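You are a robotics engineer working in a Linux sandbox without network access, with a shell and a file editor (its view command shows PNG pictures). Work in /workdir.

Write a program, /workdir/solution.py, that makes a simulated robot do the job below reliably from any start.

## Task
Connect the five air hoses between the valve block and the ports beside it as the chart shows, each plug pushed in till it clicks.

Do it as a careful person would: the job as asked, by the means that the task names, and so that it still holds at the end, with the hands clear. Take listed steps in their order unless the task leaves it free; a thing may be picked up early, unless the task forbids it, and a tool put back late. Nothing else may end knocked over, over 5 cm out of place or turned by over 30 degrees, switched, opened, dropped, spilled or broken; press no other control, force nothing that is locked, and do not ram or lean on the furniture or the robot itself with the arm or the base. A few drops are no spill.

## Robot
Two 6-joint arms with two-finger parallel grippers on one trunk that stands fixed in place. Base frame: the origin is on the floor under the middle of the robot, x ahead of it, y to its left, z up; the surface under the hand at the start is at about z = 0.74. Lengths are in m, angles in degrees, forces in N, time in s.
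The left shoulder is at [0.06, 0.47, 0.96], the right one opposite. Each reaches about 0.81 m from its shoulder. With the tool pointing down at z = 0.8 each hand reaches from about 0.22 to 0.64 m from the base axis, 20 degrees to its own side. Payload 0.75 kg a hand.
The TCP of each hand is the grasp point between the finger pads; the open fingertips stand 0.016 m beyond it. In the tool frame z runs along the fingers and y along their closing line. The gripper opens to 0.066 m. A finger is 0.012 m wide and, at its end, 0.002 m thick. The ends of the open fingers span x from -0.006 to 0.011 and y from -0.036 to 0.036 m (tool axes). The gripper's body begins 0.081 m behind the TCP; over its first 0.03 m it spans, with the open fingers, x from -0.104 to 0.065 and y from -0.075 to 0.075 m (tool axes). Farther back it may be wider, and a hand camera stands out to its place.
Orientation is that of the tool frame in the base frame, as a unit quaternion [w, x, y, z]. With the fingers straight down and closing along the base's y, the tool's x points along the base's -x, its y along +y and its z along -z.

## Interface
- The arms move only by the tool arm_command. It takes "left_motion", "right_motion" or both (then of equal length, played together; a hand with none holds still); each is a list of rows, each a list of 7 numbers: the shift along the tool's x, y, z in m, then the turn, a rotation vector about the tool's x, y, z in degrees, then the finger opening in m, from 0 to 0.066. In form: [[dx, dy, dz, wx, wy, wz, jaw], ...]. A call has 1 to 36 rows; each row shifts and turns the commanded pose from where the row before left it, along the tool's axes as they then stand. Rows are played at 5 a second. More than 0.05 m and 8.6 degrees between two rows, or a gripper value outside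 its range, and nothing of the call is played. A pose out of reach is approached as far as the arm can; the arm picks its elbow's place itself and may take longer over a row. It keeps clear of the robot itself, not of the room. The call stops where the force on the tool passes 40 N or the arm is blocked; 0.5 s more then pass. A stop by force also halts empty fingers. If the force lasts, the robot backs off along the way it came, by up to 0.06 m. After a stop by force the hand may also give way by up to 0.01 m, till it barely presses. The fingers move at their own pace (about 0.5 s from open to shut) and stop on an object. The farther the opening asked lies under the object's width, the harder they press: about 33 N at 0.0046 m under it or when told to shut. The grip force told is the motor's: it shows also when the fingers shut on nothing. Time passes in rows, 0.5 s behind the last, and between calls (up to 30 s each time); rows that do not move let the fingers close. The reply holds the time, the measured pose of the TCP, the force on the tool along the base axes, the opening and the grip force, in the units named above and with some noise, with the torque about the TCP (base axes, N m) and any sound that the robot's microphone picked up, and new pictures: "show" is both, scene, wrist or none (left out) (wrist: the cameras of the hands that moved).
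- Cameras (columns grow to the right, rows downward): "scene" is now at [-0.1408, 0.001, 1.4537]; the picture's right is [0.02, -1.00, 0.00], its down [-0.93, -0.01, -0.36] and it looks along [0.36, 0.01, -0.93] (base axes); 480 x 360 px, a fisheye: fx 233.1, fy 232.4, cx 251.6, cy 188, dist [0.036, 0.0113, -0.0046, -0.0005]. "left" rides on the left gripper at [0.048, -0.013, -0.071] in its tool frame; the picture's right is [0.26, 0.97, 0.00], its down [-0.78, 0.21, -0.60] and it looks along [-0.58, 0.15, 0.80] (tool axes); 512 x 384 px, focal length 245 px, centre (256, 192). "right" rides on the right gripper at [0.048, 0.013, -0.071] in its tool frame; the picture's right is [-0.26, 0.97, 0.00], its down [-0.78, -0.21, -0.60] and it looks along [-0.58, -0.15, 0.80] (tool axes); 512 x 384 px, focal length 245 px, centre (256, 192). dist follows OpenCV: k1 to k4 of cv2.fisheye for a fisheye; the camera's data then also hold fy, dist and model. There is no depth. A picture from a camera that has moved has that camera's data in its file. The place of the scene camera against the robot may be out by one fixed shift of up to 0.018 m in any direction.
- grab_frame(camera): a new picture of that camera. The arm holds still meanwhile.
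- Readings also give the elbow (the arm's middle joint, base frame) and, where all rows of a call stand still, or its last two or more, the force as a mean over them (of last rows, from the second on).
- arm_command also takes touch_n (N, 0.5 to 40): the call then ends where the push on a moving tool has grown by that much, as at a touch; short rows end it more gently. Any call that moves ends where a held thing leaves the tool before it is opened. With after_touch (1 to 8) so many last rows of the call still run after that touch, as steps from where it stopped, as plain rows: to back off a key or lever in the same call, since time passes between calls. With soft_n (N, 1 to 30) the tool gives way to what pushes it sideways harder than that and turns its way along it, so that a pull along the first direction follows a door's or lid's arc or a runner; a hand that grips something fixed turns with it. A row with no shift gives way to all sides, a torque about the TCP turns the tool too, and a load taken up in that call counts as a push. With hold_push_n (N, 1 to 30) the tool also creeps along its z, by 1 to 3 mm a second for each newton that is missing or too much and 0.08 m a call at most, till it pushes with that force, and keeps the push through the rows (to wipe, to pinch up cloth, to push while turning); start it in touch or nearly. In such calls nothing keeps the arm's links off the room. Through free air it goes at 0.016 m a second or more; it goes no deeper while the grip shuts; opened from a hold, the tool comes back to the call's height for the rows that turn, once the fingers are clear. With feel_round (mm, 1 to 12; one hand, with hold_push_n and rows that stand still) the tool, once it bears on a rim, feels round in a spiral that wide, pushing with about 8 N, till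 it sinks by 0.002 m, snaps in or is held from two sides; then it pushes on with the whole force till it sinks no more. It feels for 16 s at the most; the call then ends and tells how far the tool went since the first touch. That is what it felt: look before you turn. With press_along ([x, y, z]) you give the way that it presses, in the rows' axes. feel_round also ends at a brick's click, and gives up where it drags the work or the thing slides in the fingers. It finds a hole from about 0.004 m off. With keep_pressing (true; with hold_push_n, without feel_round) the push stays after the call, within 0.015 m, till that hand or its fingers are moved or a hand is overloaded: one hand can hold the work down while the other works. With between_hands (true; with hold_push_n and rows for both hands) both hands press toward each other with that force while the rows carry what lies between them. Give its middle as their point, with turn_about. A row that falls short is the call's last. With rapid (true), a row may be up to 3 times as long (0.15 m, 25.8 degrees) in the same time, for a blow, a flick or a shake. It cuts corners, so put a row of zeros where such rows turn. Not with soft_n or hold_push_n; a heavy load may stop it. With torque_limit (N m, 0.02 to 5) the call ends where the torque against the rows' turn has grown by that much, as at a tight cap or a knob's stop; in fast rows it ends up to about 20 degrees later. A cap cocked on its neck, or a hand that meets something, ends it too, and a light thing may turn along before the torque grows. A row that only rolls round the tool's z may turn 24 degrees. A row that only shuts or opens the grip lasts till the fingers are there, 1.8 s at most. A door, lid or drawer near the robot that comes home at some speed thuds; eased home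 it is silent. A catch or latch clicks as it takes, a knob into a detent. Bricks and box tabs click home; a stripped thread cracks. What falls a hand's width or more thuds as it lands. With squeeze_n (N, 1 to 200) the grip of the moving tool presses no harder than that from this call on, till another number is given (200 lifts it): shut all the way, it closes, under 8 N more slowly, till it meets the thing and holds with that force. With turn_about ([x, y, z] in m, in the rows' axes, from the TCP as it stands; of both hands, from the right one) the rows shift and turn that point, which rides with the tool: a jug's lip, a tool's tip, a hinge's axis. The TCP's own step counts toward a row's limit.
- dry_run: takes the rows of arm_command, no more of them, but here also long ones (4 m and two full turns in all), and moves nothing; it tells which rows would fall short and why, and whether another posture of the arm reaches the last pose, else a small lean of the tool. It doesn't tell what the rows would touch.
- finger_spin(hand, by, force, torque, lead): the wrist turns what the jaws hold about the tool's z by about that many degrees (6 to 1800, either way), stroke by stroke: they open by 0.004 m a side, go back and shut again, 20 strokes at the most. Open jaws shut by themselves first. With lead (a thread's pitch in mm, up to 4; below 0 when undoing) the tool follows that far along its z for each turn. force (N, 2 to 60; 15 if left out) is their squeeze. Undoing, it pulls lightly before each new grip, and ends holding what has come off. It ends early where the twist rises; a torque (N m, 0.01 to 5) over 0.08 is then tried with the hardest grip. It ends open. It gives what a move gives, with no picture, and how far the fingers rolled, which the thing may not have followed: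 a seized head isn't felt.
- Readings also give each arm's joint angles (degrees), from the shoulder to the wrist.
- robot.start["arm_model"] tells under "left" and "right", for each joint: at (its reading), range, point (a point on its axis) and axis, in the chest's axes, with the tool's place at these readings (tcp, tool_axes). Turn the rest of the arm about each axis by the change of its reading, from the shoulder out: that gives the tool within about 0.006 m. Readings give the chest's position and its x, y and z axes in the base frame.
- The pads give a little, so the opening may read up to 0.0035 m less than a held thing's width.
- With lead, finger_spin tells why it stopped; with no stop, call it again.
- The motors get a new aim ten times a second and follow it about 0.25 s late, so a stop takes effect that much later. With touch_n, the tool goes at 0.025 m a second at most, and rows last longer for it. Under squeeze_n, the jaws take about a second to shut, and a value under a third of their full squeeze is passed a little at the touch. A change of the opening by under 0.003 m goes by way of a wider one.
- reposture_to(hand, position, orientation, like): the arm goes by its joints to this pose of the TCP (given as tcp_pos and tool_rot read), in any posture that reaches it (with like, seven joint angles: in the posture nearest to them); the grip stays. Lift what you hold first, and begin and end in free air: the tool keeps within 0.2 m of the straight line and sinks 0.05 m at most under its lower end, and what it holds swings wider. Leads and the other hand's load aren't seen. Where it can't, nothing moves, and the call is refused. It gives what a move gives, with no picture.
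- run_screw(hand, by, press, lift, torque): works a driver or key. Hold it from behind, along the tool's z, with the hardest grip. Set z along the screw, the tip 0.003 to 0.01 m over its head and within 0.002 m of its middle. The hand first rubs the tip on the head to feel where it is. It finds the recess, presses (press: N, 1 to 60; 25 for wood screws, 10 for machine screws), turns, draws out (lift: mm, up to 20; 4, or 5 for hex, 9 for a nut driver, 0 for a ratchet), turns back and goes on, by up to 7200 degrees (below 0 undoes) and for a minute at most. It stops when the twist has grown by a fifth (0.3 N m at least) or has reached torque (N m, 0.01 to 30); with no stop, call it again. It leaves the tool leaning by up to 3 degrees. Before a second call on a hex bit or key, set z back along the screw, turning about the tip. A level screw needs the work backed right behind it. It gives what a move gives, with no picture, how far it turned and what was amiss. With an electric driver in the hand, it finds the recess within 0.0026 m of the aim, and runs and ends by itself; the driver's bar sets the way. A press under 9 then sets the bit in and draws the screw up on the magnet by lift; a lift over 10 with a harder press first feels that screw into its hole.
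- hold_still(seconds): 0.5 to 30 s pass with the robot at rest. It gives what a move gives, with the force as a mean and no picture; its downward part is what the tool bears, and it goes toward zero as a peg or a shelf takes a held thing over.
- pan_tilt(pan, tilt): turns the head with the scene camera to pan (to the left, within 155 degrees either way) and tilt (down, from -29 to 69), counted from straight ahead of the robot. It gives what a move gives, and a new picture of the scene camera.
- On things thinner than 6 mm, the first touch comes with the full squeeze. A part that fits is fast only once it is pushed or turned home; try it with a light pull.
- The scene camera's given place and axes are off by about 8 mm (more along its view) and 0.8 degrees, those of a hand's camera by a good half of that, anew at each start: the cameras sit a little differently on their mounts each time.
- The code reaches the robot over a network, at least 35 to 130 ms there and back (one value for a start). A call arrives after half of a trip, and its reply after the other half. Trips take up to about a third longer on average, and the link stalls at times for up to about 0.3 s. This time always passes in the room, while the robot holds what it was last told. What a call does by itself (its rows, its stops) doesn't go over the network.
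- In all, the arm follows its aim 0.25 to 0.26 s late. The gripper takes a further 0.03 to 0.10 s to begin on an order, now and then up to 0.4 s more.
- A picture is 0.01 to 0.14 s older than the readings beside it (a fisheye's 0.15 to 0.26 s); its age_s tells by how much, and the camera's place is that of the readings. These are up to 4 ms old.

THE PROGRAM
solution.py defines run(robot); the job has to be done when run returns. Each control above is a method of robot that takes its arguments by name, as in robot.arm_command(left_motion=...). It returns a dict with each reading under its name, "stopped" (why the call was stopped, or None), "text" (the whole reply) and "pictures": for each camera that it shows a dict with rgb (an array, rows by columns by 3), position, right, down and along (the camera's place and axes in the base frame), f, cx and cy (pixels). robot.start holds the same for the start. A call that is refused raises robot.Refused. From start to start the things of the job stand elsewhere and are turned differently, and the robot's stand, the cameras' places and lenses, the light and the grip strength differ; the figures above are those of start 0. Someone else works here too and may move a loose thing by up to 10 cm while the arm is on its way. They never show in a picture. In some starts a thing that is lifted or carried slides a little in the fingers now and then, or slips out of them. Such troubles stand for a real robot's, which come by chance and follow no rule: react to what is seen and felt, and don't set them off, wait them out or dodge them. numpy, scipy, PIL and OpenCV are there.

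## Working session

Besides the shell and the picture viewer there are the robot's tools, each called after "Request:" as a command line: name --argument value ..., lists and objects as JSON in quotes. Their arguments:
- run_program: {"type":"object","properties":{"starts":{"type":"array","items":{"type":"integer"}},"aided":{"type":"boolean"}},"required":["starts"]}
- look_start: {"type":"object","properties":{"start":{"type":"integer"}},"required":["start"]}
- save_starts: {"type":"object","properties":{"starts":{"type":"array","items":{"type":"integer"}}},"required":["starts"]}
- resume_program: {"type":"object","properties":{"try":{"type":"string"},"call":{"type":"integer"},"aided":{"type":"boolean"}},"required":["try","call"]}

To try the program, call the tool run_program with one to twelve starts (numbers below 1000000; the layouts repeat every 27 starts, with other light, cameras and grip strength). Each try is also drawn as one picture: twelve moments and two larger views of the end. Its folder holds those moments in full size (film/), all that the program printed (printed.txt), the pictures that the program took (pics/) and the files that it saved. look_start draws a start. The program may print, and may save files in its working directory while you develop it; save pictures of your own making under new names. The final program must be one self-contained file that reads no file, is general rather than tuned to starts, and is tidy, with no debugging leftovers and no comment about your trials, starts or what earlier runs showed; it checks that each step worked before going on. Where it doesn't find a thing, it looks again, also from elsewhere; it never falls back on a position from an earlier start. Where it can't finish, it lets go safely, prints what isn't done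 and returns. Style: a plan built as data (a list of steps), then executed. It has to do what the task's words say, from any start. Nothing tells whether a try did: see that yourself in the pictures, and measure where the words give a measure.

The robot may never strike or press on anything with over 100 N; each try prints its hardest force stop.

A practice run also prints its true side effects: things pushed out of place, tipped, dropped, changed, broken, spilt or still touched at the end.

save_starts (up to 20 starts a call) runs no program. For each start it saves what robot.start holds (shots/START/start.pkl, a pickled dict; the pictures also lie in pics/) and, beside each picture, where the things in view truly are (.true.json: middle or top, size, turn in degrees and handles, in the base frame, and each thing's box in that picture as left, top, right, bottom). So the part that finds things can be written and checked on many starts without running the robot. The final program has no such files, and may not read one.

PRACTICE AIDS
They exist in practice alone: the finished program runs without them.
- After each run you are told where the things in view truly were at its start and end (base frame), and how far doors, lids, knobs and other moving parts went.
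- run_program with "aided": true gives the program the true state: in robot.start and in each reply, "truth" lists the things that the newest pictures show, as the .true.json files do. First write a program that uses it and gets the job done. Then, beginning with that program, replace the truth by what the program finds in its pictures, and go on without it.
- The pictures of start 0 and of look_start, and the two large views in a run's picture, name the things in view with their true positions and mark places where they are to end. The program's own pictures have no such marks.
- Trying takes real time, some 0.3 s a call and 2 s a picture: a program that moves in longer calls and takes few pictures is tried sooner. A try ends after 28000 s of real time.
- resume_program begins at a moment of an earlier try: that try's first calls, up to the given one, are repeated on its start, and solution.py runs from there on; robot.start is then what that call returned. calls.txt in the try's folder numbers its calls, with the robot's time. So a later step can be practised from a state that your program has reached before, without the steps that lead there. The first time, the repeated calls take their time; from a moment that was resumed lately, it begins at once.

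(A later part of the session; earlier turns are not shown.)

```bash
cd /workdir && sed -n 245,290p src/i_job.py && cat src/h_cell.py
```

```text
    def draw_through(self, trailing, goal):
        """Pulls the held plug aside till the one that trails behind it has slid in front of its own port.

        That one is steered inside or outside the line on which the connected hoses come down on the table."""
        hand, (port, side), x = self.holder, goal, self.panel.inv()(trailing.p)[0]
        x = np.clip(x + 2 * ((-0.105 if x > -0.155 else -0.215) - x), -0.225, -0.09)
        wanted = port_place(port)[1] - side * TRAIL
        for y in np.arange(np.clip(wanted, *DRAW_LIMITS), self.panel.inv()(hand.pose.p)[1], side * 0.02):
            height = CARRY_HEIGHT + 0.015 + min(abs(y - wanted), 0.11)
            pose = Pose([*self.panel([x, y, 0])[:2], height], hand.pose.R)
            if hand.ease(pose) > 0 and abs(hand.joints_for(pose)[5] - hand.q[5]) < 120:
                hand.go(pose, [[*hand.pose.p[:2], CARRY_HEIGHT]], pace=0.5)
                return self.check_grip()

    def free_places(self, colour, plug, side):
        """Poses for a plug on the open table, the least crowded and nearest first.

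        Its nose is swung toward the ports by way of its own side, if that is known.
        A plug that hangs on its hose is best not pushed ahead, nor dragged across a connected hose."""
        here, dragged = self.panel.inv() * plug, self.holder.jaw > 0
        space, lanes = (self.space_from(set(colours) - {colour}) for colours in (TINTS, self.taken.values()))
        anchors = [port_place(port) - X * 0.06 for port, taken in self.taken.items() if taken == colour]
        heading, fingers, options = heading_of(here.R[:, 0]), self.held.inv().p, []
        heading += 360 * side * (heading * side < -150)
        for x, y, swing in product(np.arange(-0.22, -0.09, 0.012), np.arange(-0.36, 0.34, 0.02), (0, 45, 90, 130)):
            pose = Pose([x, y, PLUG_RADIUS - PORT_HEIGHT], turn(Z * (heading - np.sign(heading) * swing)))
            if swing > abs(heading) or any(np.linalg.norm(pose.p - anchor) > 0.36 for anchor in anchors):
                continue
            room = space[self.cell_of(pose(np.outer([-0.025, -0.01, 0.005, 0.02], X)))]
            cost = 200 * np.maximum(0, 0.028 - room).mean() + swing / 30 + np.abs(pose.p - here.p) @ [8, 15, 0]
            cost += 250 * self.overreach(colour, plug, self.panel * pose)
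            if dragged:
                way = np.linspace(here(fingers), pose(fingers), 24)[2:]
                crossings = way[lanes[self.cell_of(way)] < CELL, 0]
                cost += 4 * (here.inv()(pose.p)[0] > 0.02) + 2.5 * crossings.any() + 3 * (crossings > -0.13).any()
            options.append((cost, self.panel * pose))
        return [pose for _, pose in sorted(options, key=lambda option: option[0])]

    def sprung_back(self, place, plug):
        """Where a plug that is laid down turned comes to lie as its hose turns it back; the farther after misses."""
        most = min(40 * self.misses, 50)
        swing = np.clip(heading_of(place.R.T @ plug.R[:, 0]), -most, most)
        return place * Pose(X * -0.04, turn(Z * swing)) * Pose(X * 0.04)

    def set_down(self, colour, goal=None):


# ---------------------------------------------------------------- the bench

# Places (x, y) from which the left hand seeks the ports at first.
SIGHTING_PLACES = [(0.37, 0.08), (0.35, 0.2), (0.41, 0.0), (0.31, 0.12), (0.44, 0.14), (0.34, -0.06)]
# Looks at the ports for calibration: (y aimed at, yaw, pitch, lean, distance), for the left hand.
CALIBRATION_LOOKS = [(0.06, -5, 35, -15, 0.19), (0.10, 35, 20, 0, 0.22), (0.14, 25, 8, 15, 0.22),
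                     (0.16, -5, 15, -18, 0.20), (0.12, -40, 25, 0, 0.22), (0.02, -35, 5, 12, 0.22),
                     (0.08, 0, 25, 0, 0.16)]
# Places from which the table is searched, in the frame of the ports.
STATIONS = [(-0.20, y, 0.17) for y in (0.31, 0.155, 0.0, -0.16, -0.32)]
MORE_STATIONS = [(x, y, height) for x, height in ((-0.13, 0.12), (-0.25, 0.13))
                 for y in (0.38, 0.24, 0.08, -0.08, -0.24, -0.39)]
CHART_STATIONS = [(x, y + aside, height)
                  for x, aside, height in ((-0.22, 0, 0.24), (-0.15, 0, 0.21), (-0.19, 0.04, 0.23))
                  for y in (0.11, 0.02, -0.07, -0.16, 0.20)]
TRAVEL_HEIGHT = TABLE + 0.17
CELL = 0.004
# The table's near and left edges, in the frame of the ports. A blue bench adjoins the left one.
NEAR_EDGE, LEFT_EDGE = -0.285, 0.39
BESIDE_TABLE = lattice((0.3, 0.05), (0.2, 0.05), (0, 1)) + [-0.1, LEFT_EDGE + 0.2, -PORT_HEIGHT]


class Bench:
    """What is known of the ports and the hoses, and the looking that finds it out."""

    def __init__(self, robot):
        self.hands = [Hand(robot, "left"), Hand(robot, "right")]
        self.panel, self.sightings = None, []
        self.lines, self.taken = [], {}
        self.last_seen = {colour: [] for colour in TINTS}
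        self.phantoms = {colour: [] for colour in TINTS}
        x, y = np.mgrid[NEAR_EDGE:0.0:CELL, -0.47:LEFT_EDGE:CELL]
        self.cells = np.dstack([x, y, 0 * x + 0.004 - PORT_HEIGHT])
        self.cover = {colour: np.zeros(x.shape, bool) for colour in TINTS}

    @property
    def table(self):
        return self.panel.p[2] - PORT_HEIGHT

    def boxes(self):
        return FIXTURE + [seated_box(port) for port in self.taken]

    def clearance(self, tool, opening):
        return clearance(self.panel.inv() * tool, opening, self.boxes())

    def travel(self, hand, pose, up=Z, **options):
        """Takes an empty hand to a pose over everything on the table, with the other hand out of the way."""
        for other in self.hands:
            if other is not hand:
                self.park(other)
        return self.fly(hand, pose, up, **options)

    def fly(self, hand, pose, up=Z, **options):
        away = unit(Z - hand.pose.R[:, 2] * [2, 2, 1])
        if self.panel and self.clearance(hand.pose, WIDE) < 0.004:
            hand.go(hand.pose.shifted(away * 0.03 - X * 0.025), pace=0.5)
        if hand.jaw < WIDE and hand.pose.p[2] < TRAVEL_HEIGHT - 0.03:
            hand.grip(WIDE)
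        via = [end.p + way * max(0, TRAVEL_HEIGHT - end.p[2]) / way[2] for end, way in ((hand.pose, away), (pose, up))]
        return hand.go(pose, via, **options)

    def park(self, hand):
        if np.linalg.norm(hand.pose.p - hand.rest.p) > 0.06:
            self.fly(hand, hand.rest, jaw=WIDE)

    def find_panel(self):
        """Finds the row of ports roughly with each hand's camera, from as many places as it takes."""
        for hand in sorted(self.hands, key=lambda hand: -hand.pose.p[1] * hand.side):
            pose = Pose(hand.rest.p + [0.03, -0.03 * hand.side, 0], attitude(-20 * hand.side, 20))
            hand.finger_views = [hand.go(pose, jaw=jaw, look=True) for jaw in (WIDE, 0.04, 0.018)]
            find_mount(hand, hand.finger_views)
        for hand in self.hands:
            self.first_sighting(hand, SIGHTING_PLACES)

    def add_sighting(self, hand, view, seen):
        self.sightings.append((hand, view.q, seen.inv() * view.tool))
        self.panel = fit_faults(self.hands, self.sightings, self.panel or Pose(seen.p))

    def first_sighting(self, hand, places):
        """Finds the ports afresh with a hand's camera. With each place tried in vain, a poorer fit will do."""
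        self.sightings = [sighting for sighting in self.sightings if sighting[0] is not hand]
        hand.faults = np.zeros_like(hand.faults)
        for tries, (x, y) in enumerate(places):
            pose = Pose([x, y * hand.side, TABLE + 0.14], attitude(-10 * hand.side, 40))
            view = self.travel(hand, pose, jaw=WIDE, look=True)
            guesses = [Pose([x + ahead, 0, TABLE + PORT_HEIGHT]) for ahead in (0.11, 0.15, 0.20, 0.26)]
            seen, met = max((search_panel(view, guess, [0.04, 0.12, 0.012, 4, 4, 5]) for guess in guesses),
                            key=lambda fit: fit[1])
            if met > 0.64 - 0.05 * tries:
                return self.add_sighting(hand, view, seen)
        raise Stuck(f"the {hand.name} camera did not find the ports")

    def look_round(self, hand):
        """Looks at the ports from several sides. Gives the views that show them, with their pose from the camera."""
        looks = []
        for y, yaw, pitch, lean, distance in CALIBRATION_LOOKS:
            R = self.panel.R @ attitude(yaw * hand.side, pitch, lean * hand.side)
            back = R @ (unit([-0.36, 0, 0.93]) * distance + hand.mount.p * [1, 0, 1])
            poses = (Pose(self.panel(Y * (y + more) * hand.side) - back, R) for more in np.arange(0, 0.2, 0.03))
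            pose = next((pose for pose in poses if hand.ease(pose) > 4), None)
            if pose is None:
                continue
            view = hand.go(pose, look=True) if looks else self.travel(hand, pose, jaw=WIDE, look=True)
            seen, met = search_panel(view, self.panel, [0.015] * 3 + [4] * 3)
            if met > 0.4:
                looks.append((view, view.pose.inv() * seen))
                self.add_sighting(hand, view, seen)
        return looks

    def calibrate(self, name):
        """Learns the lens, the camera's seat and the arm's faults from several looks at the ports."""
        hand = next(hand for hand in self.hands if hand.name == name)
        looks, places = self.look_round(hand), SIGHTING_PLACES
        while len(looks) < 2:
            places = places[2:]
            self.first_sighting(hand, places)
            looks += self.look_round(hand)
        outline, spread = panel_outline(), [0.02] * 3 + [5] * 3
        for view, seen in looks:
            fit_outline(view, outline, view.pose * seen, spread + [0.04], pivot=view.pose, reaches=(3, 3, 2))
        hand.focal = np.median([view.focal for view, _ in looks], 0)
        find_mount(hand, hand.finger_views)
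        self.sightings = [sighting for sighting in self.sightings if sighting[0] is not hand]
        for view, seen in looks:
            hand.place(view)
            seen = fit_outline(view, outline, view.pose * seen, spread, pivot=view.pose, reaches=(7, 5, 3, 2))[0]
            self.sightings.append((hand, view.q, seen.inv() * view.tool))
        self.panel = fit_faults(self.hands, self.sightings, self.panel)

    def look_from(self, station, pitch):
        """A view with the hand on whose side a station lies; from farther back if it cannot reach that."""
        place = self.panel(station)
        hand = self.hands[int(place[1] < 0)]
        poses = [Pose(place - X * back, attitude(-10 * hand.side, pitch)) for back in (0, 0.03, 0.06, 0.09)]
        return self.travel(hand, max(poses, key=lambda pose: min(hand.ease(pose), 0)), jaw=WIDE, look=True)

    def read_chart(self):
        """Reads which hose joins which two ports, from as many places as it takes to be sure."""
        sums, counts = np.zeros((3, 5, 5)), np.zeros((3, 5, 1))
        for station in CHART_STATIONS:
            view = self.look_from(station, 24)
            chart = find_chart(view, self.panel)
            readings = chart_readings(view, chart) if chart else np.zeros_like(sums)
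            legible = (readings.max(2, keepdims=True) > 0.7) & (readings[1:].max() > 0.8)
            sums, counts = sums + readings * legible, counts + legible
            choices, margins = zip(*(pair_off(scores) for scores in sums / np.maximum(counts, 1)))
            if min(margins * np.sqrt(counts.min((1, 2)))) > 0.1:
                break
        if min(margins) < 0.03:
            raise Stuck("the chart could not be read")
        names = [list(TINTS)] + [column[-1] for column in COLUMNS]
        self.lines = [tuple(texts[choice] for texts, choice in zip(names, line)) for line in zip(*choices)]

    def table_masks(self, view):
        """Hides the fixture and the seated plugs in a view, and sorts the rest by colour."""
        if view.masks is None:
            shares = lattice((0.5, 0.25), (0.5, 0.05), (0.5, 0.25)) + 0.5
            for low, high in self.boxes():
                low = np.add(low, X * 0.004)
                hide(view, self.panel, low + (high - low) * shares, 1)
            bench = np.zeros_like(view.hidden)
            paint(bench, 1, view, self.panel, BESIDE_TABLE)
            view.masks = colour_masks(view, bench > 0)
        return view.masks

    def look_down(self, station):
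        """Looks at the table from above, and notes where hoses cover it."""
        view = self.look_from(station, 0)
        masks = self.table_masks(view)
        pixels = view.project(self.panel(self.cells))
        seen = view.shows(pixels) & (np.abs(self.cells[..., 1] - station[1]) < 0.25)
        for colour, mask in masks.items():
            self.cover[colour][seen] = view.read(pixels, cv2.blur(mask, (3, 3)))[seen] > 0.3
        return view

    def cell_of(self, places):
        index = np.rint((np.asarray(places) - self.cells[0, 0])[..., :2] / CELL).astype(int)
        return tuple(np.clip(index, 0, np.array(self.cells.shape[:2]) - 1).T)

    def space_from(self, colours):
        """For each cell of the table, its distance from these hoses, also where they arch out of their ports."""
        covered = np.any([self.cover[colour] & (colour in colours) for colour in TINTS], 0)
        for port, colour in self.taken.items():
            covered |= (np.abs(self.cells - port_place(port)) < [0.14, 0.008, 1]).all(2) & (colour in colours)
        return ndi.distance_transform_edt(~covered) * CELL if covered.any() else np.ones(covered.shape)

    def hose_end(self, colour, start):
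        """Follows a hose over the table from a place to its far end. Tells how a plug would lie there, or None."""
        labels, count = ndi.label(ndi.binary_dilation(self.cover[colour], iterations=4))
        if not count:
            return None
        rest = labels == np.bincount(labels[labels > 0]).argmax()
        gaps = np.linalg.norm(self.cells - start, axis=2) + 9 * ~rest
        front = gaps == gaps.min()
        while front.any():
            end, rest = self.cells[front][0], rest & ~front
            front = ndi.binary_dilation(front, np.ones((3, 3))) & rest
        hose = self.cells[self.cover[colour]]
        tip, behind = (hose[np.linalg.norm(hose - end, axis=1) < within].mean(0) for within in (0.03, 0.08))
        return self.panel * Pose(tip, turn(Z * heading_of(tip - behind)))

    def search_from(self, station, colours):
        """The plugs that are seen from a station, as (colour, quality, pose)."""
        view = self.look_down(station)
        window = self.panel * Pose([-0.135, np.clip(station[1], -0.27, 0.27), PLUG_RADIUS - PORT_HEIGHT])
        return [(colour, *found) for colour in colours
                for found in find_plugs(view, view.masks[colour], colour, window, (0.195, 0.21))]

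    def loose_count(self, colour):
        return 2 - list(self.taken.values()).count(colour)

    def survey(self, colours):
        """Searches the table till the loose plugs of these colours are seen; first where they last were."""
        hints = [self.panel.inv()(plug.p)[1] for colour in colours for plug in self.last_seen[colour]]
        first = sorted(STATIONS, key=lambda station: min([abs(station[1] - y) > 0.085 for y in hints], default=0))
        found = {colour: [] for colour in colours}
        for count, station in enumerate(first + MORE_STATIONS, 1):
            for colour, quality, plug in self.search_from(station, colours):
                quality -= 0.1 * sum(np.linalg.norm(place - plug.p) < 0.015 for place in self.phantoms[colour])
                rivals = [fit for fit in found[colour] if np.linalg.norm(fit[1].p - plug.p) < 0.015]
                others = [fit for fit in found[colour] if fit not in rivals]
                best = max(rivals + [(quality, plug)], key=lambda fit: fit[0])
                found[colour] = sorted(others + [best], key=lambda fit: -fit[0])
            sure = 0.72 if count < len(STATIONS) else 0.62
            if all(sum(fit[0] > sure for fit in found[colour]) >= self.loose_count(colour) for colour in colours):
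                break
        for colour in colours:
            self.last_seen[colour] = [plug for _, plug in found[colour][:self.loose_count(colour)]]
        return {colour: self.last_seen[colour] for colour in colours}

    def spot_plug(self, view, colour, expected):
        """The plug of this colour near the expected pose in a close view, on the table or raised on hoses."""
        mask, found = self.table_masks(view)[colour], []
        for height in (0, 0.012, 0.026, 0.042):
            window = Pose([*expected.p[:2], self.table + PLUG_RADIUS + height])
            found += [(quality - height - np.linalg.norm(plug.p - expected.p), plug)
                      for quality, plug in find_plugs(view, mask, colour, window, (0.07, 0.07), height > 0)]
            if any(quality > 0.8 for quality, _ in found):
                break
        if not found:
            self.phantoms[colour].append(expected.p)
            raise Stuck(f"the {colour} plug is no longer where it was seen")
        return max(found, key=lambda fit: fit[0])[1]

    def hose_near(self, view, colour, place, within):
        window = Pose([*place[:2], self.table + 2 * HOSE_RADIUS])
        return find_hose(view, self.table_masks(view), colour, window, (within, within))

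    def spot_hose(self, view, colour, expected):
        """The piece of this hose that lies nearest to the expected pose in a close view."""
        pieces = [piece for _, piece in self.hose_near(view, colour, expected.p, 0.05)]
        if not pieces:
            raise Stuck(f"the {colour} hose is no longer where it was seen")
        piece = min(pieces, key=lambda piece: np.linalg.norm(piece.p - expected.p))
        along = np.clip(piece.inv()(expected.p)[0], -0.008, 0.008)
        return piece * Pose(X * along, turn(Z * 180 * (piece.R[:, 0] @ expected.R[:, 0] < 0)))

    def plug_in_port(self, view, colour, port):
        """The row of ports in a view, and how far the plug of this colour stands out of its port; or None."""
        panel = track_panel(view, self.panel, 0.005, [0.002] * 3 + [0.5] * 3, self.taken)[0]
        home, mask, fits = panel * Pose(port_place(port) - X * BODY[-1, 0]), colour_masks(view)[colour], []
        for start in np.arange(0, 0.011, 0.002):
            plug, met = fit_outline(view, plug_outline(colour, seated=True), home * Pose(X * -start),
                                    [0.003, 0.0006, 0.0006, 12, 3, 3], pivot=home * Pose(X * 0.018), reaches=(3, 2, 2))
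            out = -home.inv()(plug.p)[0]
            if met > 0.3 and body_share(view, mask, plug) > 0.2:
                fits.append((met - 4 * abs(out), out))
        return (panel, max(fits)[1]) if fits else None
```

```bash
cd /workdir && cat src/a_head.py src/f_hand.py; cat runs/038_start227/printed.txt; ls runs/038_start227; grep -n -i "stop" runs/038_start227/calls.txt | head
```

```text
"""Connects five air hoses between the valve block and the ports beside it."""
from contextlib import suppress
from functools import cache
from itertools import product

import cv2
import numpy as np
from PIL import Image, ImageDraw, ImageFont
from scipy import ndimage as ndi
from scipy.optimize import least_squares, linear_sum_assignment
from scipy.spatial.transform import Rotation

X, Y, Z = np.eye(3)
TABLE = 0.74


# ---------------------------------------------------------------- geometry

def unit(v):
    v = np.asarray(v, float)
    return v / (np.linalg.norm(v, axis=-1, keepdims=True) + 1e-12)


def turn(vector):
    """Rotation matrix of a rotation vector in degrees."""
    return cv2.Rodrigues(np.radians(np.asarray(vector, float)))[0]


def turn_of(matrix):
    """Rotation vector, in degrees, of a rotation matrix."""
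    return Rotation.from_matrix(matrix).as_rotvec(degrees=True)


def angle_about(axis, a, b):
    """The turn about an axis, in degrees, that brings a nearest to b."""
    return np.degrees(np.arctan2(np.linalg.det([axis, a, b]), a @ b - (a @ axis) * (b @ axis)))


def heading_of(direction):
    return angle_about(Z, X, direction)


class Pose:
    """A rigid transform; calling it maps points."""

    def __init__(self, p=(0, 0, 0), R=np.eye(3)):
        self.p, self.R = np.array(p, float), np.array(R, float)

    def __call__(self, points):
        return np.asarray(points, float) @ self.R.T + self.p

    def __mul__(self, other):
        return Pose(self(other.p), self.R @ other.R)

    def inv(self):
        return Pose(-self.p @ self.R, self.R.T)

    def shifted(self, by):
        return Pose(self.p + by, self.R)

    def gap_to(self, other):
        """Shift (m) and turn (degrees) that lead to the other pose."""
        return np.r_[other.p - self.p, turn_of(other.R @ self.R.T)]

    def moved(self, gap):
        return Pose(self.p + gap[:3], turn(gap[3:]) @ self.R)


class Kinematics:
    """One arm's chain of joints, built from the robot's own model."""

    def __init__(self, model, chest):
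        self.used = [i for i, axis in enumerate(model["axis"]) if any(axis)]
        self.home = np.array(model["at"])[self.used]
        self.range = np.array(model["range"])[self.used]
        self.points = chest(np.array(model["point"])[self.used])
        self.axes = unit(np.array(model["axis"])[self.used]) @ chest.R.T
        tool_axes = Rotation.from_matrix(np.array(model["tool_axes"]).T).as_matrix()
        self.tool = chest * Pose(model["tcp"], tool_axes)

    def forward(self, q):
        """The tool's pose, and its Jacobian (m and degrees for each degree)."""
        chain, points, axes = Pose(), [], []
        for point, axis, angle in zip(self.points, self.axes, q - self.home):
            points.append(chain(point))
            axes.append(chain.R @ axis)
            R = turn(axis * angle)
            chain = chain * Pose(point - R @ point, R)
        tool = chain * self.tool
        return tool, np.c_[np.radians(np.cross(axes, tool.p - points)), axes].T

    def refine(self, q, pose, joints=6):
        """Joint angles near q that reach the pose; with three joints, its position only."""
        q, weight = np.array(q, float), np.r_[np.full(3, 200.0), np.ones(3)]
        for _ in range(12):
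            tool, jacobian = self.forward(q)
            gap, jacobian = (tool.gap_to(pose) * weight)[:joints], (jacobian * weight[:, None])[:joints, :joints]
            if np.abs(gap).max() < 0.02:
                break
            step = np.linalg.solve(jacobian.T @ jacobian + 0.003 * np.eye(joints), jacobian.T @ gap)
            q[:joints] += step * min(1, 15 / np.abs(step).max())
        return q

    def posture(self, pose):
        """Joint angles that reach the pose with the elbow up and the wrist bent down, or None."""
        (shoulder, elbow, wrist), axes = self.points[[1, 2, 4]], self.axes
        motion = pose * self.tool.inv()
        reach, upper, fore = motion(wrist) - shoulder, elbow - shoulder, wrist - elbow
        bend = (reach @ reach - upper @ upper - fore @ fore) / (2 * np.linalg.norm(upper) * np.linalg.norm(fore))
        if abs(bend) > 1:
            return None
        by = np.zeros(6)
        by[0] = angle_about(axes[0], upper + fore, reach)
        by[2] = np.degrees(np.arccos(bend)) - angle_about(axes[2], upper, fore)
        swing, fold = turn(axes[0] * by[0]), turn(axes[2] * by[2])
        by[1] = angle_about(axes[1], upper + fold @ fore, reach @ swing)
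        rest = (swing @ turn(axes[1] * by[1]) @ fold).T @ motion.R
        by[3] = angle_about(axes[3], axes[5], rest @ axes[5])
        rest = turn(axes[3] * -by[3]) @ rest
        by[4] = angle_about(axes[4], axes[5], rest @ axes[5])
        by[5] = angle_about(axes[5], axes[4], turn(axes[4] * -by[4]) @ rest @ axes[4])
        return (self.home + by + 180) % 360 - 180


# ---------------------------------------------------------------- a hand

WIDE = 0.066
FINGERS_DOWN = np.diag([-1.0, 1.0, -1.0])
# Spread of an arm's faults: six joint zeros, the wrist's sag, the tool's and the shoulder's place.
FAULT_SPREAD = np.r_[1, 1, 1, 3, 3, 3, 5, np.full(3, 0.002), np.full(3, 0.002)]
# Degrees by which the joints trail their aims: by friction alone, and for each metre that the hand is held out.
FRICTION_LAG = np.array([0.14, 0, 0.1, 0.14, 0.14, 0.14])
LOADED_FRICTION_LAG, SAG = np.array([0, 1.55, 1.1, 0, 0, 0]), np.array([0, 2.4, 1.2, 0, 0, 0])
# N m for each degree that a joint is kept from its aim.
STIFFNESS = np.array([1.3, 4.6, 3.9, 1.3, 2.5, 0.3])


class Stuck(Exception):
    """A step could not be done as planned."""


def attitude(yaw=0.0, pitch=0.0, lean=0.0):
    """Tool axes: the fingers point down and `pitch` toward the heading `yaw`, leaning about that heading."""
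    return turn(Z * yaw) @ turn(X * lean) @ turn(Y * -pitch) @ FINGERS_DOWN


class Hand:
    """An arm with its gripper and camera. Poses are true ones: readings corrected by the known faults."""

    def __init__(self, robot, name):
        start = robot.start
        self.robot, self.name, self.side = robot, name, 1 if name == "left" else -1
        self.arm = Kinematics(start["arm_model"][name], Pose(start["chest position"]))
        self.faults, self.popped = np.zeros(len(FAULT_SPREAD)), False
        self.note(start)
        self.aim, self.adrift, self.jaw = self.read, True, WIDE
        self.drag, self.trim, self.push = np.zeros(6), np.zeros(6), np.zeros(3)
        view = View(start["pictures"][name])
        self.stated_mount = self.mount = self.read.inv() * view.pose
        self.focal, self.finger_views = view.focal, []
        self.rest = Pose([0.30, 0.38 * self.side, TABLE + 0.24], attitude())

    def note(self, reply):
        w, x, y, z = reply[f"{self.name}_tool_rot"]
        self.read = Pose(reply[f"{self.name}_tcp_pos"], Rotation.from_quat([x, y, z, w]).as_matrix())
        self.q = self.arm.refine(np.array(reply[f"{self.name}_joint angles"])[self.arm.used], self.read)
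        self.force = np.array(reply[f"{self.name}_contact_force"])
        self.opening, self.squeeze = reply[f"{self.name}_opening"], reply[f"{self.name}_grasp_force"]
        self.clicked = any(sound in str(reply.get("heard")) for sound in ("snap", "click"))
        self.popped |= "pop" in str(reply.get("heard"))
        self.reply = reply

    def joint_faults(self, q):
        tool, jacobian = self.arm.forward(q)
        lever = np.degrees(jacobian[2]) + np.cross(jacobian[3:].T, tool.R @ Z * -0.12)[:, 2]
        return self.faults[:6] + self.faults[6] * lever * [0, 0, 0, 1, 1, 0]

    def pose_at(self, q):
        return Pose(self.faults[10:]) * self.arm.forward(q + self.joint_faults(q))[0] * Pose(self.faults[7:10])

    @property
    def pose(self):
        return self.pose_at(self.q)

    def posture(self, pose):
        return self.arm.posture(pose.shifted(-self.faults[10:] - pose.R @ self.faults[7:10]))

    def joints_for(self, pose):
        """Joint readings at which the tool truly has this pose."""
        q = self.posture(pose)
        if q is None:
            raise Stuck(f"the {self.name} arm cannot reach {np.round(pose.p, 3)}")
        return q - self.joint_faults(q - self.faults[:6])

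    def ease(self, pose):
        """Degrees by which a pose keeps clear of a stretched arm, a straight wrist, the joints' ends and the trunk."""
        q = self.posture(pose)
        if q is None:
            return -90.0
        q -= self.faults[:6]
        ends = np.minimum(q - self.arm.range[:, 0], self.arm.range[:, 1] - q).min()
        return min((q[2] - 20) / 2, q[4] - 8, (130 - abs(q[3])) / 3, ends - 6, 400 * trunk_gap(self.arm.forward(q)[0]))

    def toward(self, near, place):
        """Joint readings with the wrist of `near` that bring the tool to a place, or as close as the arm reaches."""
        target = self.arm.forward(near)[0].shifted(place - self.pose_at(near).p)
        inward = unit((self.arm.points[1] - place) * [1, 1, 0])
        for short in np.arange(0, 0.1, 0.005):
            q = self.arm.refine(near, target.shifted(inward * short), joints=3)
            if q[2] > 16 and q[1] < self.arm.range[1, 1] - 2:
                break
        return q

    def route(self, q, pose, via=(), pace=1.0):
        """Joint readings on the way to a pose. The tool runs straight from point to point, and the
        wrist turns evenly: between the first and the last point of `via`, if there are several."""
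        goal = self.joints_for(pose)
        corners = np.array([self.pose_at(q).p, *via, pose.p])
        lengths = np.linalg.norm(np.diff(corners, axis=0), axis=1) + 1e-6
        shares = lengths * ([0, *np.ones(len(via) - 1), 0] if len(via) > 1 else 1)
        marks = np.r_[0, np.cumsum(shares)] / shares.sum()
        path = [q]
        for leg, length in enumerate(lengths):
            swing = np.abs(goal - q).max() * (marks[leg + 1] - marks[leg])
            for along in np.linspace(0, 1, int(max(length / 0.035, swing / 7.5) / pace) + 2)[1:]:
                wrist = (q + (goal - q) * np.interp(along, (0, 1), marks[leg:leg + 2]))[3:]
                place = corners[leg] + (corners[leg + 1] - corners[leg]) * along
                path.append(self.toward(np.r_[path[-1][:3], wrist], place))
        return np.array(path[:-1] + [goal])

    def play(self, aims, rest=0, show="none", **options):
        """Sends a series of aims (in the robot's own reckoning) as rows. Tells why they were stopped."""
        rows = []
        for aim in aims:
            gap = self.aim.gap_to(aim)
            count = int(max(np.linalg.norm(gap[:3]) / 0.048, np.linalg.norm(gap[3:]) / 8.4)) + 1
            for _ in range(count):
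                after = self.aim.moved(gap / count)
                step, self.aim = self.aim.inv() * after, after
                rows.append([*step.p.tolist(), *turn_of(step.R).tolist(), self.jaw])
        rows += [[0.0] * 6 + [self.jaw]] * rest
        for first in range(0, len(rows), 36):
            motion = {f"{self.name}_motion": rows[first:first + 36]}
            self.note(self.robot.arm_command(**motion, **options, show=show if first + 36 >= len(rows) else "none"))
            if self.reply["stopped"] or "out of reach" in self.reply["text"]:
                self.aim, self.adrift = self.read, True
                return self.reply["stopped"] or "sent out of reach"
        return None

    def aim_for(self, q):
        """The aim that brings the joints to q, against weight and friction, and gives the wanted push."""
        levers = np.degrees(self.arm.forward(q)[1][:3])
        friction = self.drag * (FRICTION_LAG + LOADED_FRICTION_LAG * np.abs(levers[2]))
        return self.arm.forward(q + SAG * levers[2] + friction + self.trim + self.push @ levers / STIFFNESS)[0]

    def anchor(self):
        """Sets the robot's aim, which a move that falls short leaves unknown, so that the tool stays where it is."""
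        self.drag, self.push = np.zeros(6), np.zeros(3)
        aim = self.aim_for(self.q)
        x, y, z, w = Rotation.from_matrix(aim.R).as_quat()
        with suppress(self.robot.Refused):
            self.note(self.robot.reposture_to(hand=self.name, position=aim.p.tolist(), orientation=[w, x, y, z],
                                              like=list(self.reply[f"{self.name}_joint angles"])))
            self.aim, self.adrift = aim, False

    def go(self, pose, via=(), jaw=None, pace=1.0, rest=1, touch=None, push=0.0, free=True, look=False):
        """Moves to a pose and ends there with a push. Moves that end in `free` air trim the aim.

        With `look` it returns the camera's view; with `touch`, whether that force ended the move."""
        if self.adrift:
            self.anchor()
        path, aims = self.route(self.q, pose, via, pace), []
        self.jaw = self.jaw if jaw is None else float(jaw)
        for left, before, q in zip(range(len(path) - 1, 0, -1), path, path[1:]):
            self.drag = np.clip(self.drag + (q - before) / 0.08, -1, 1)
            self.trim *= np.exp(-np.abs(q - before) / 12)
            self.push += (push - self.push) / left
            aims.append(self.aim_for(q))
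        stopped = self.play(aims, rest + look, "wrist" if look else "none", **({"touch_n": touch} if touch else {}))
        self.adrift |= free and np.linalg.norm(pose.p - self.pose.p) > 0.006
        if touch:
            return bool(stopped)
        if stopped:
            raise Stuck(f"the {self.name} arm was {stopped}")
        if free:
            self.trim = np.clip(self.trim + 0.6 * np.clip(path[-1] - self.q, -0.4, 0.4), -0.7, 0.7)
        return self.view() if look else None

    def settle(self, pose, within, across):
        """Corrects till the fingertips are where the pose wants them, as seen along `across`."""
        for _ in range(5):
            if np.linalg.norm(np.cross(pose(Z * 0.012) - self.pose(Z * 0.012), across)) < within:
                break
            self.go(pose)

    def grip(self, jaw):
        """Opens or shuts the fingers; once more if a stop has halted them."""
        self.jaw = float(jaw)
        if self.play([], rest=4):
            self.play([], rest=4)

    def view(self):
        """The hand camera's latest picture."""
        view = View(self.reply["pictures"][self.name])
        view.q, view.opening = self.q, self.opening
        return self.place(view)

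    def place(self, view):
        """Gives a view the camera's pose and lens as they are now known, and masks the fingers."""
        view.tool = self.pose_at(view.q)
        view.pose, view.focal = view.tool * self.mount, self.focal
        view.hidden = cv2.dilate(finger_mask(view, view.tool, view.opening), np.ones((5, 5), np.uint8))
        return view
  trouble: the right arm was stopped in row 2 (right hand): the held thing left the tool; the commanded pose is now the measured one
  trouble: the white plug is no longer where it was seen
  trouble: the white plug is no longer where it was seen
  trouble: the white plug is no longer where it was seen
  trouble: a connected hose lies between the fingers
  trouble: the right arm was stopped in row 20 (right hand): the force on the tool passed its limit at 46 N (the readings are from after the stop); the commanded pose is now the measured one
white hose: joins 1 and SUCK
blue hose: joins 2 and FOLD
red hose: joins 3 and BACK
yellow hose: joins 4 and EJECT
green hose: joins 5 and BLOW
calls.txt
film
film.png
pics
printed.txt
solution.py
```

```bash
cd /workdir && wc -l runs/038_start227/calls.txt && sed -n 640,730p runs/038_start227/calls.txt | cut -c1-170; ls runs/038_start227/pics | awk -F_ '$1>620 && $1<730' | tr '\n' ' '; cat t_sheet.py
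```

```text
770 runs/038_start227/calls.txt
640 1588.4 s arm_command
641 1589.8 s arm_command
642 1591.8 s arm_command
643 1594.8 s arm_command
644 1597.8 s arm_command
645 1600.5 s arm_command
646 1603.4 s arm_command
647 1606.5 s arm_command
648 1609.7 s arm_command
649 1612.1 s arm_command
650 1614.8 s arm_command
651 1618.1 s arm_command
652 1621.3 s arm_command
653 1624.3 s arm_command
654 1627.3 s arm_command
655 1630.5 s reposture_to
656 1635.5 s arm_command
657 1639.2 s arm_command
658 1640.1 s arm_command
659 1643.1 s arm_command
660 1644.9 s arm_command
661 1646.9 s arm_command
662 1648.4 s arm_command
663 1650.4 s arm_command
664 1655.0 s arm_command
665 1657.0 s arm_command
666 1658.5 s arm_command
667 1659.6 s arm_command
668 1660.5 s arm_command
669 1661.5 s arm_command
670 1662.5 s arm_command
671 1663.5 s arm_command
672 1664.4 s arm_command
673 1665.4 s arm_command
674 1666.3 s arm_command
675 1667.3 s arm_command
676 1668.3 s arm_command
677 1669.2 s arm_command
678 1670.3 s arm_command
679 1671.3 s arm_command
680 1672.5 s arm_command
681 1673.5 s arm_command
682 1675.6 s arm_command
683 1677.0 s arm_command
684 1679.0 s arm_command
685 1682.0 s arm_command
686 1685.2 s arm_command
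687 1688.4 s arm_command
688 1692.1 s arm_command
689 1694.5 s arm_command
690 1697.3 s arm_command
691 1699.7 s arm_command
692 1702.2 s arm_command
693 1705.4 s arm_command
694 1709.3 s arm_command
695 1712.8 s reposture_to
696 1718.4 s arm_command
697 1720.0 s arm_command
698 1722.0 s arm_command
699 1723.5 s arm_command
700 1724.9 s arm_command
701 1726.4 s arm_command
702 1728.0 s arm_command
703 1731.0 s arm_command
704 1736.4 s arm_command
705 1738.6 s arm_command
706 1740.3 s arm_command
707 1741.4 s arm_command
708 1742.4 s arm_command
709 1743.3 s arm_command
710 1744.3 s arm_command
711 1745.3 s arm_command
712 1746.2 s arm_command
713 1747.2 s arm_command
714 1748.2 s arm_command
715 1749.1 s arm_command
716 1750.3 s arm_command
717 1751.2 s arm_command
718 1752.2 s arm_command
719 1753.2 s arm_command
720 1754.2 s arm_command
721 1756.6 s arm_command
722 1758.0 s arm_command
723 1760.0 s arm_command
724 1763.0 s arm_command
725 1767.2 s arm_command
726 1771.3 s reposture_to
727 1775.3 s arm_command
728 1777.7 s arm_command
729 1779.7 s arm_command
730 1781.2 s arm_command
633_right.json 633_right.png 635_left.json 635_left.png 637_right.json 637_right.png 639_left.json 639_left.png 641_right.json 641_right.png 642_right.json 642_right.png 644_right.json 644_right.png 654_right.json 654_right.png 664_left.json 664_left.png 665_left.json 665_left.png 666_left.json 666_left.png 667_left.json 667_left.png 669_left.json 669_left.png 682_left.json 682_left.png 683_left.json 683_left.png 685_right.json 685_right.png 687_right.json 687_right.png 688_right.json 688_right.png 689_right.json 689_right.png 690_right.json 690_right.png 691_right.json 691_right.png 704_right.json 704_right.png 705_right.json 705_right.png 706_right.json 706_right.png 707_right.json 707_right.png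 708_right.json 708_right.png 710_left.json 710_left.png 711_left.json 711_left.png 713_right.json 713_right.png 714_right.json 714_right.png 715_right.json 715_right.png 717_right.json 717_right.png 725_right.json 725_right.png 726_right.json 726_right.png 727_right.json 727_right.png 728_right.json 728_right.png import sys,glob,cv2,numpy as np,os
d,spec=sys.argv[1:3]; W=int(sys.argv[3]) if len(sys.argv)>3 else 256
F={int(os.path.basename(f).split('_')[0]):f for f in sorted(glob.glob(f'runs/{d}/pics/*.png')) if 'scene' not in f}
K=sorted(F); ids=[]
for s in spec.split(','):
    if ':' in s:
        a,b,*c=map(int,s.split(':')); ids+=[k for k in K if a<=k<=b][::c[0] if c else 1]
    else: ids.append(min(K,key=lambda k:abs(k-int(s))))
n=1800//W; ims=[]
for k in ids:
    im=cv2.resize(cv2.imread(F[k])[::-1,::-1],(W,W*3//4),interpolation=cv2.INTER_AREA); cv2.putText(im,os.path.basename(F[k])[:-4],(3,14),0,.5,(0,255,255),1); ims.append(im)
ims+=[0*ims[0]]*(-len(ims)%n)
cv2.imwrite('v/a.png',np.vstack([np.hstack(ims[i:i+n]) for i in range(0,len(ims),n)])); print(K[-1],len(K),len(ids))
```

```bash
cd /workdir && python t_sheet.py 038_start227 633:717 360
```

```text
833 268 32
```

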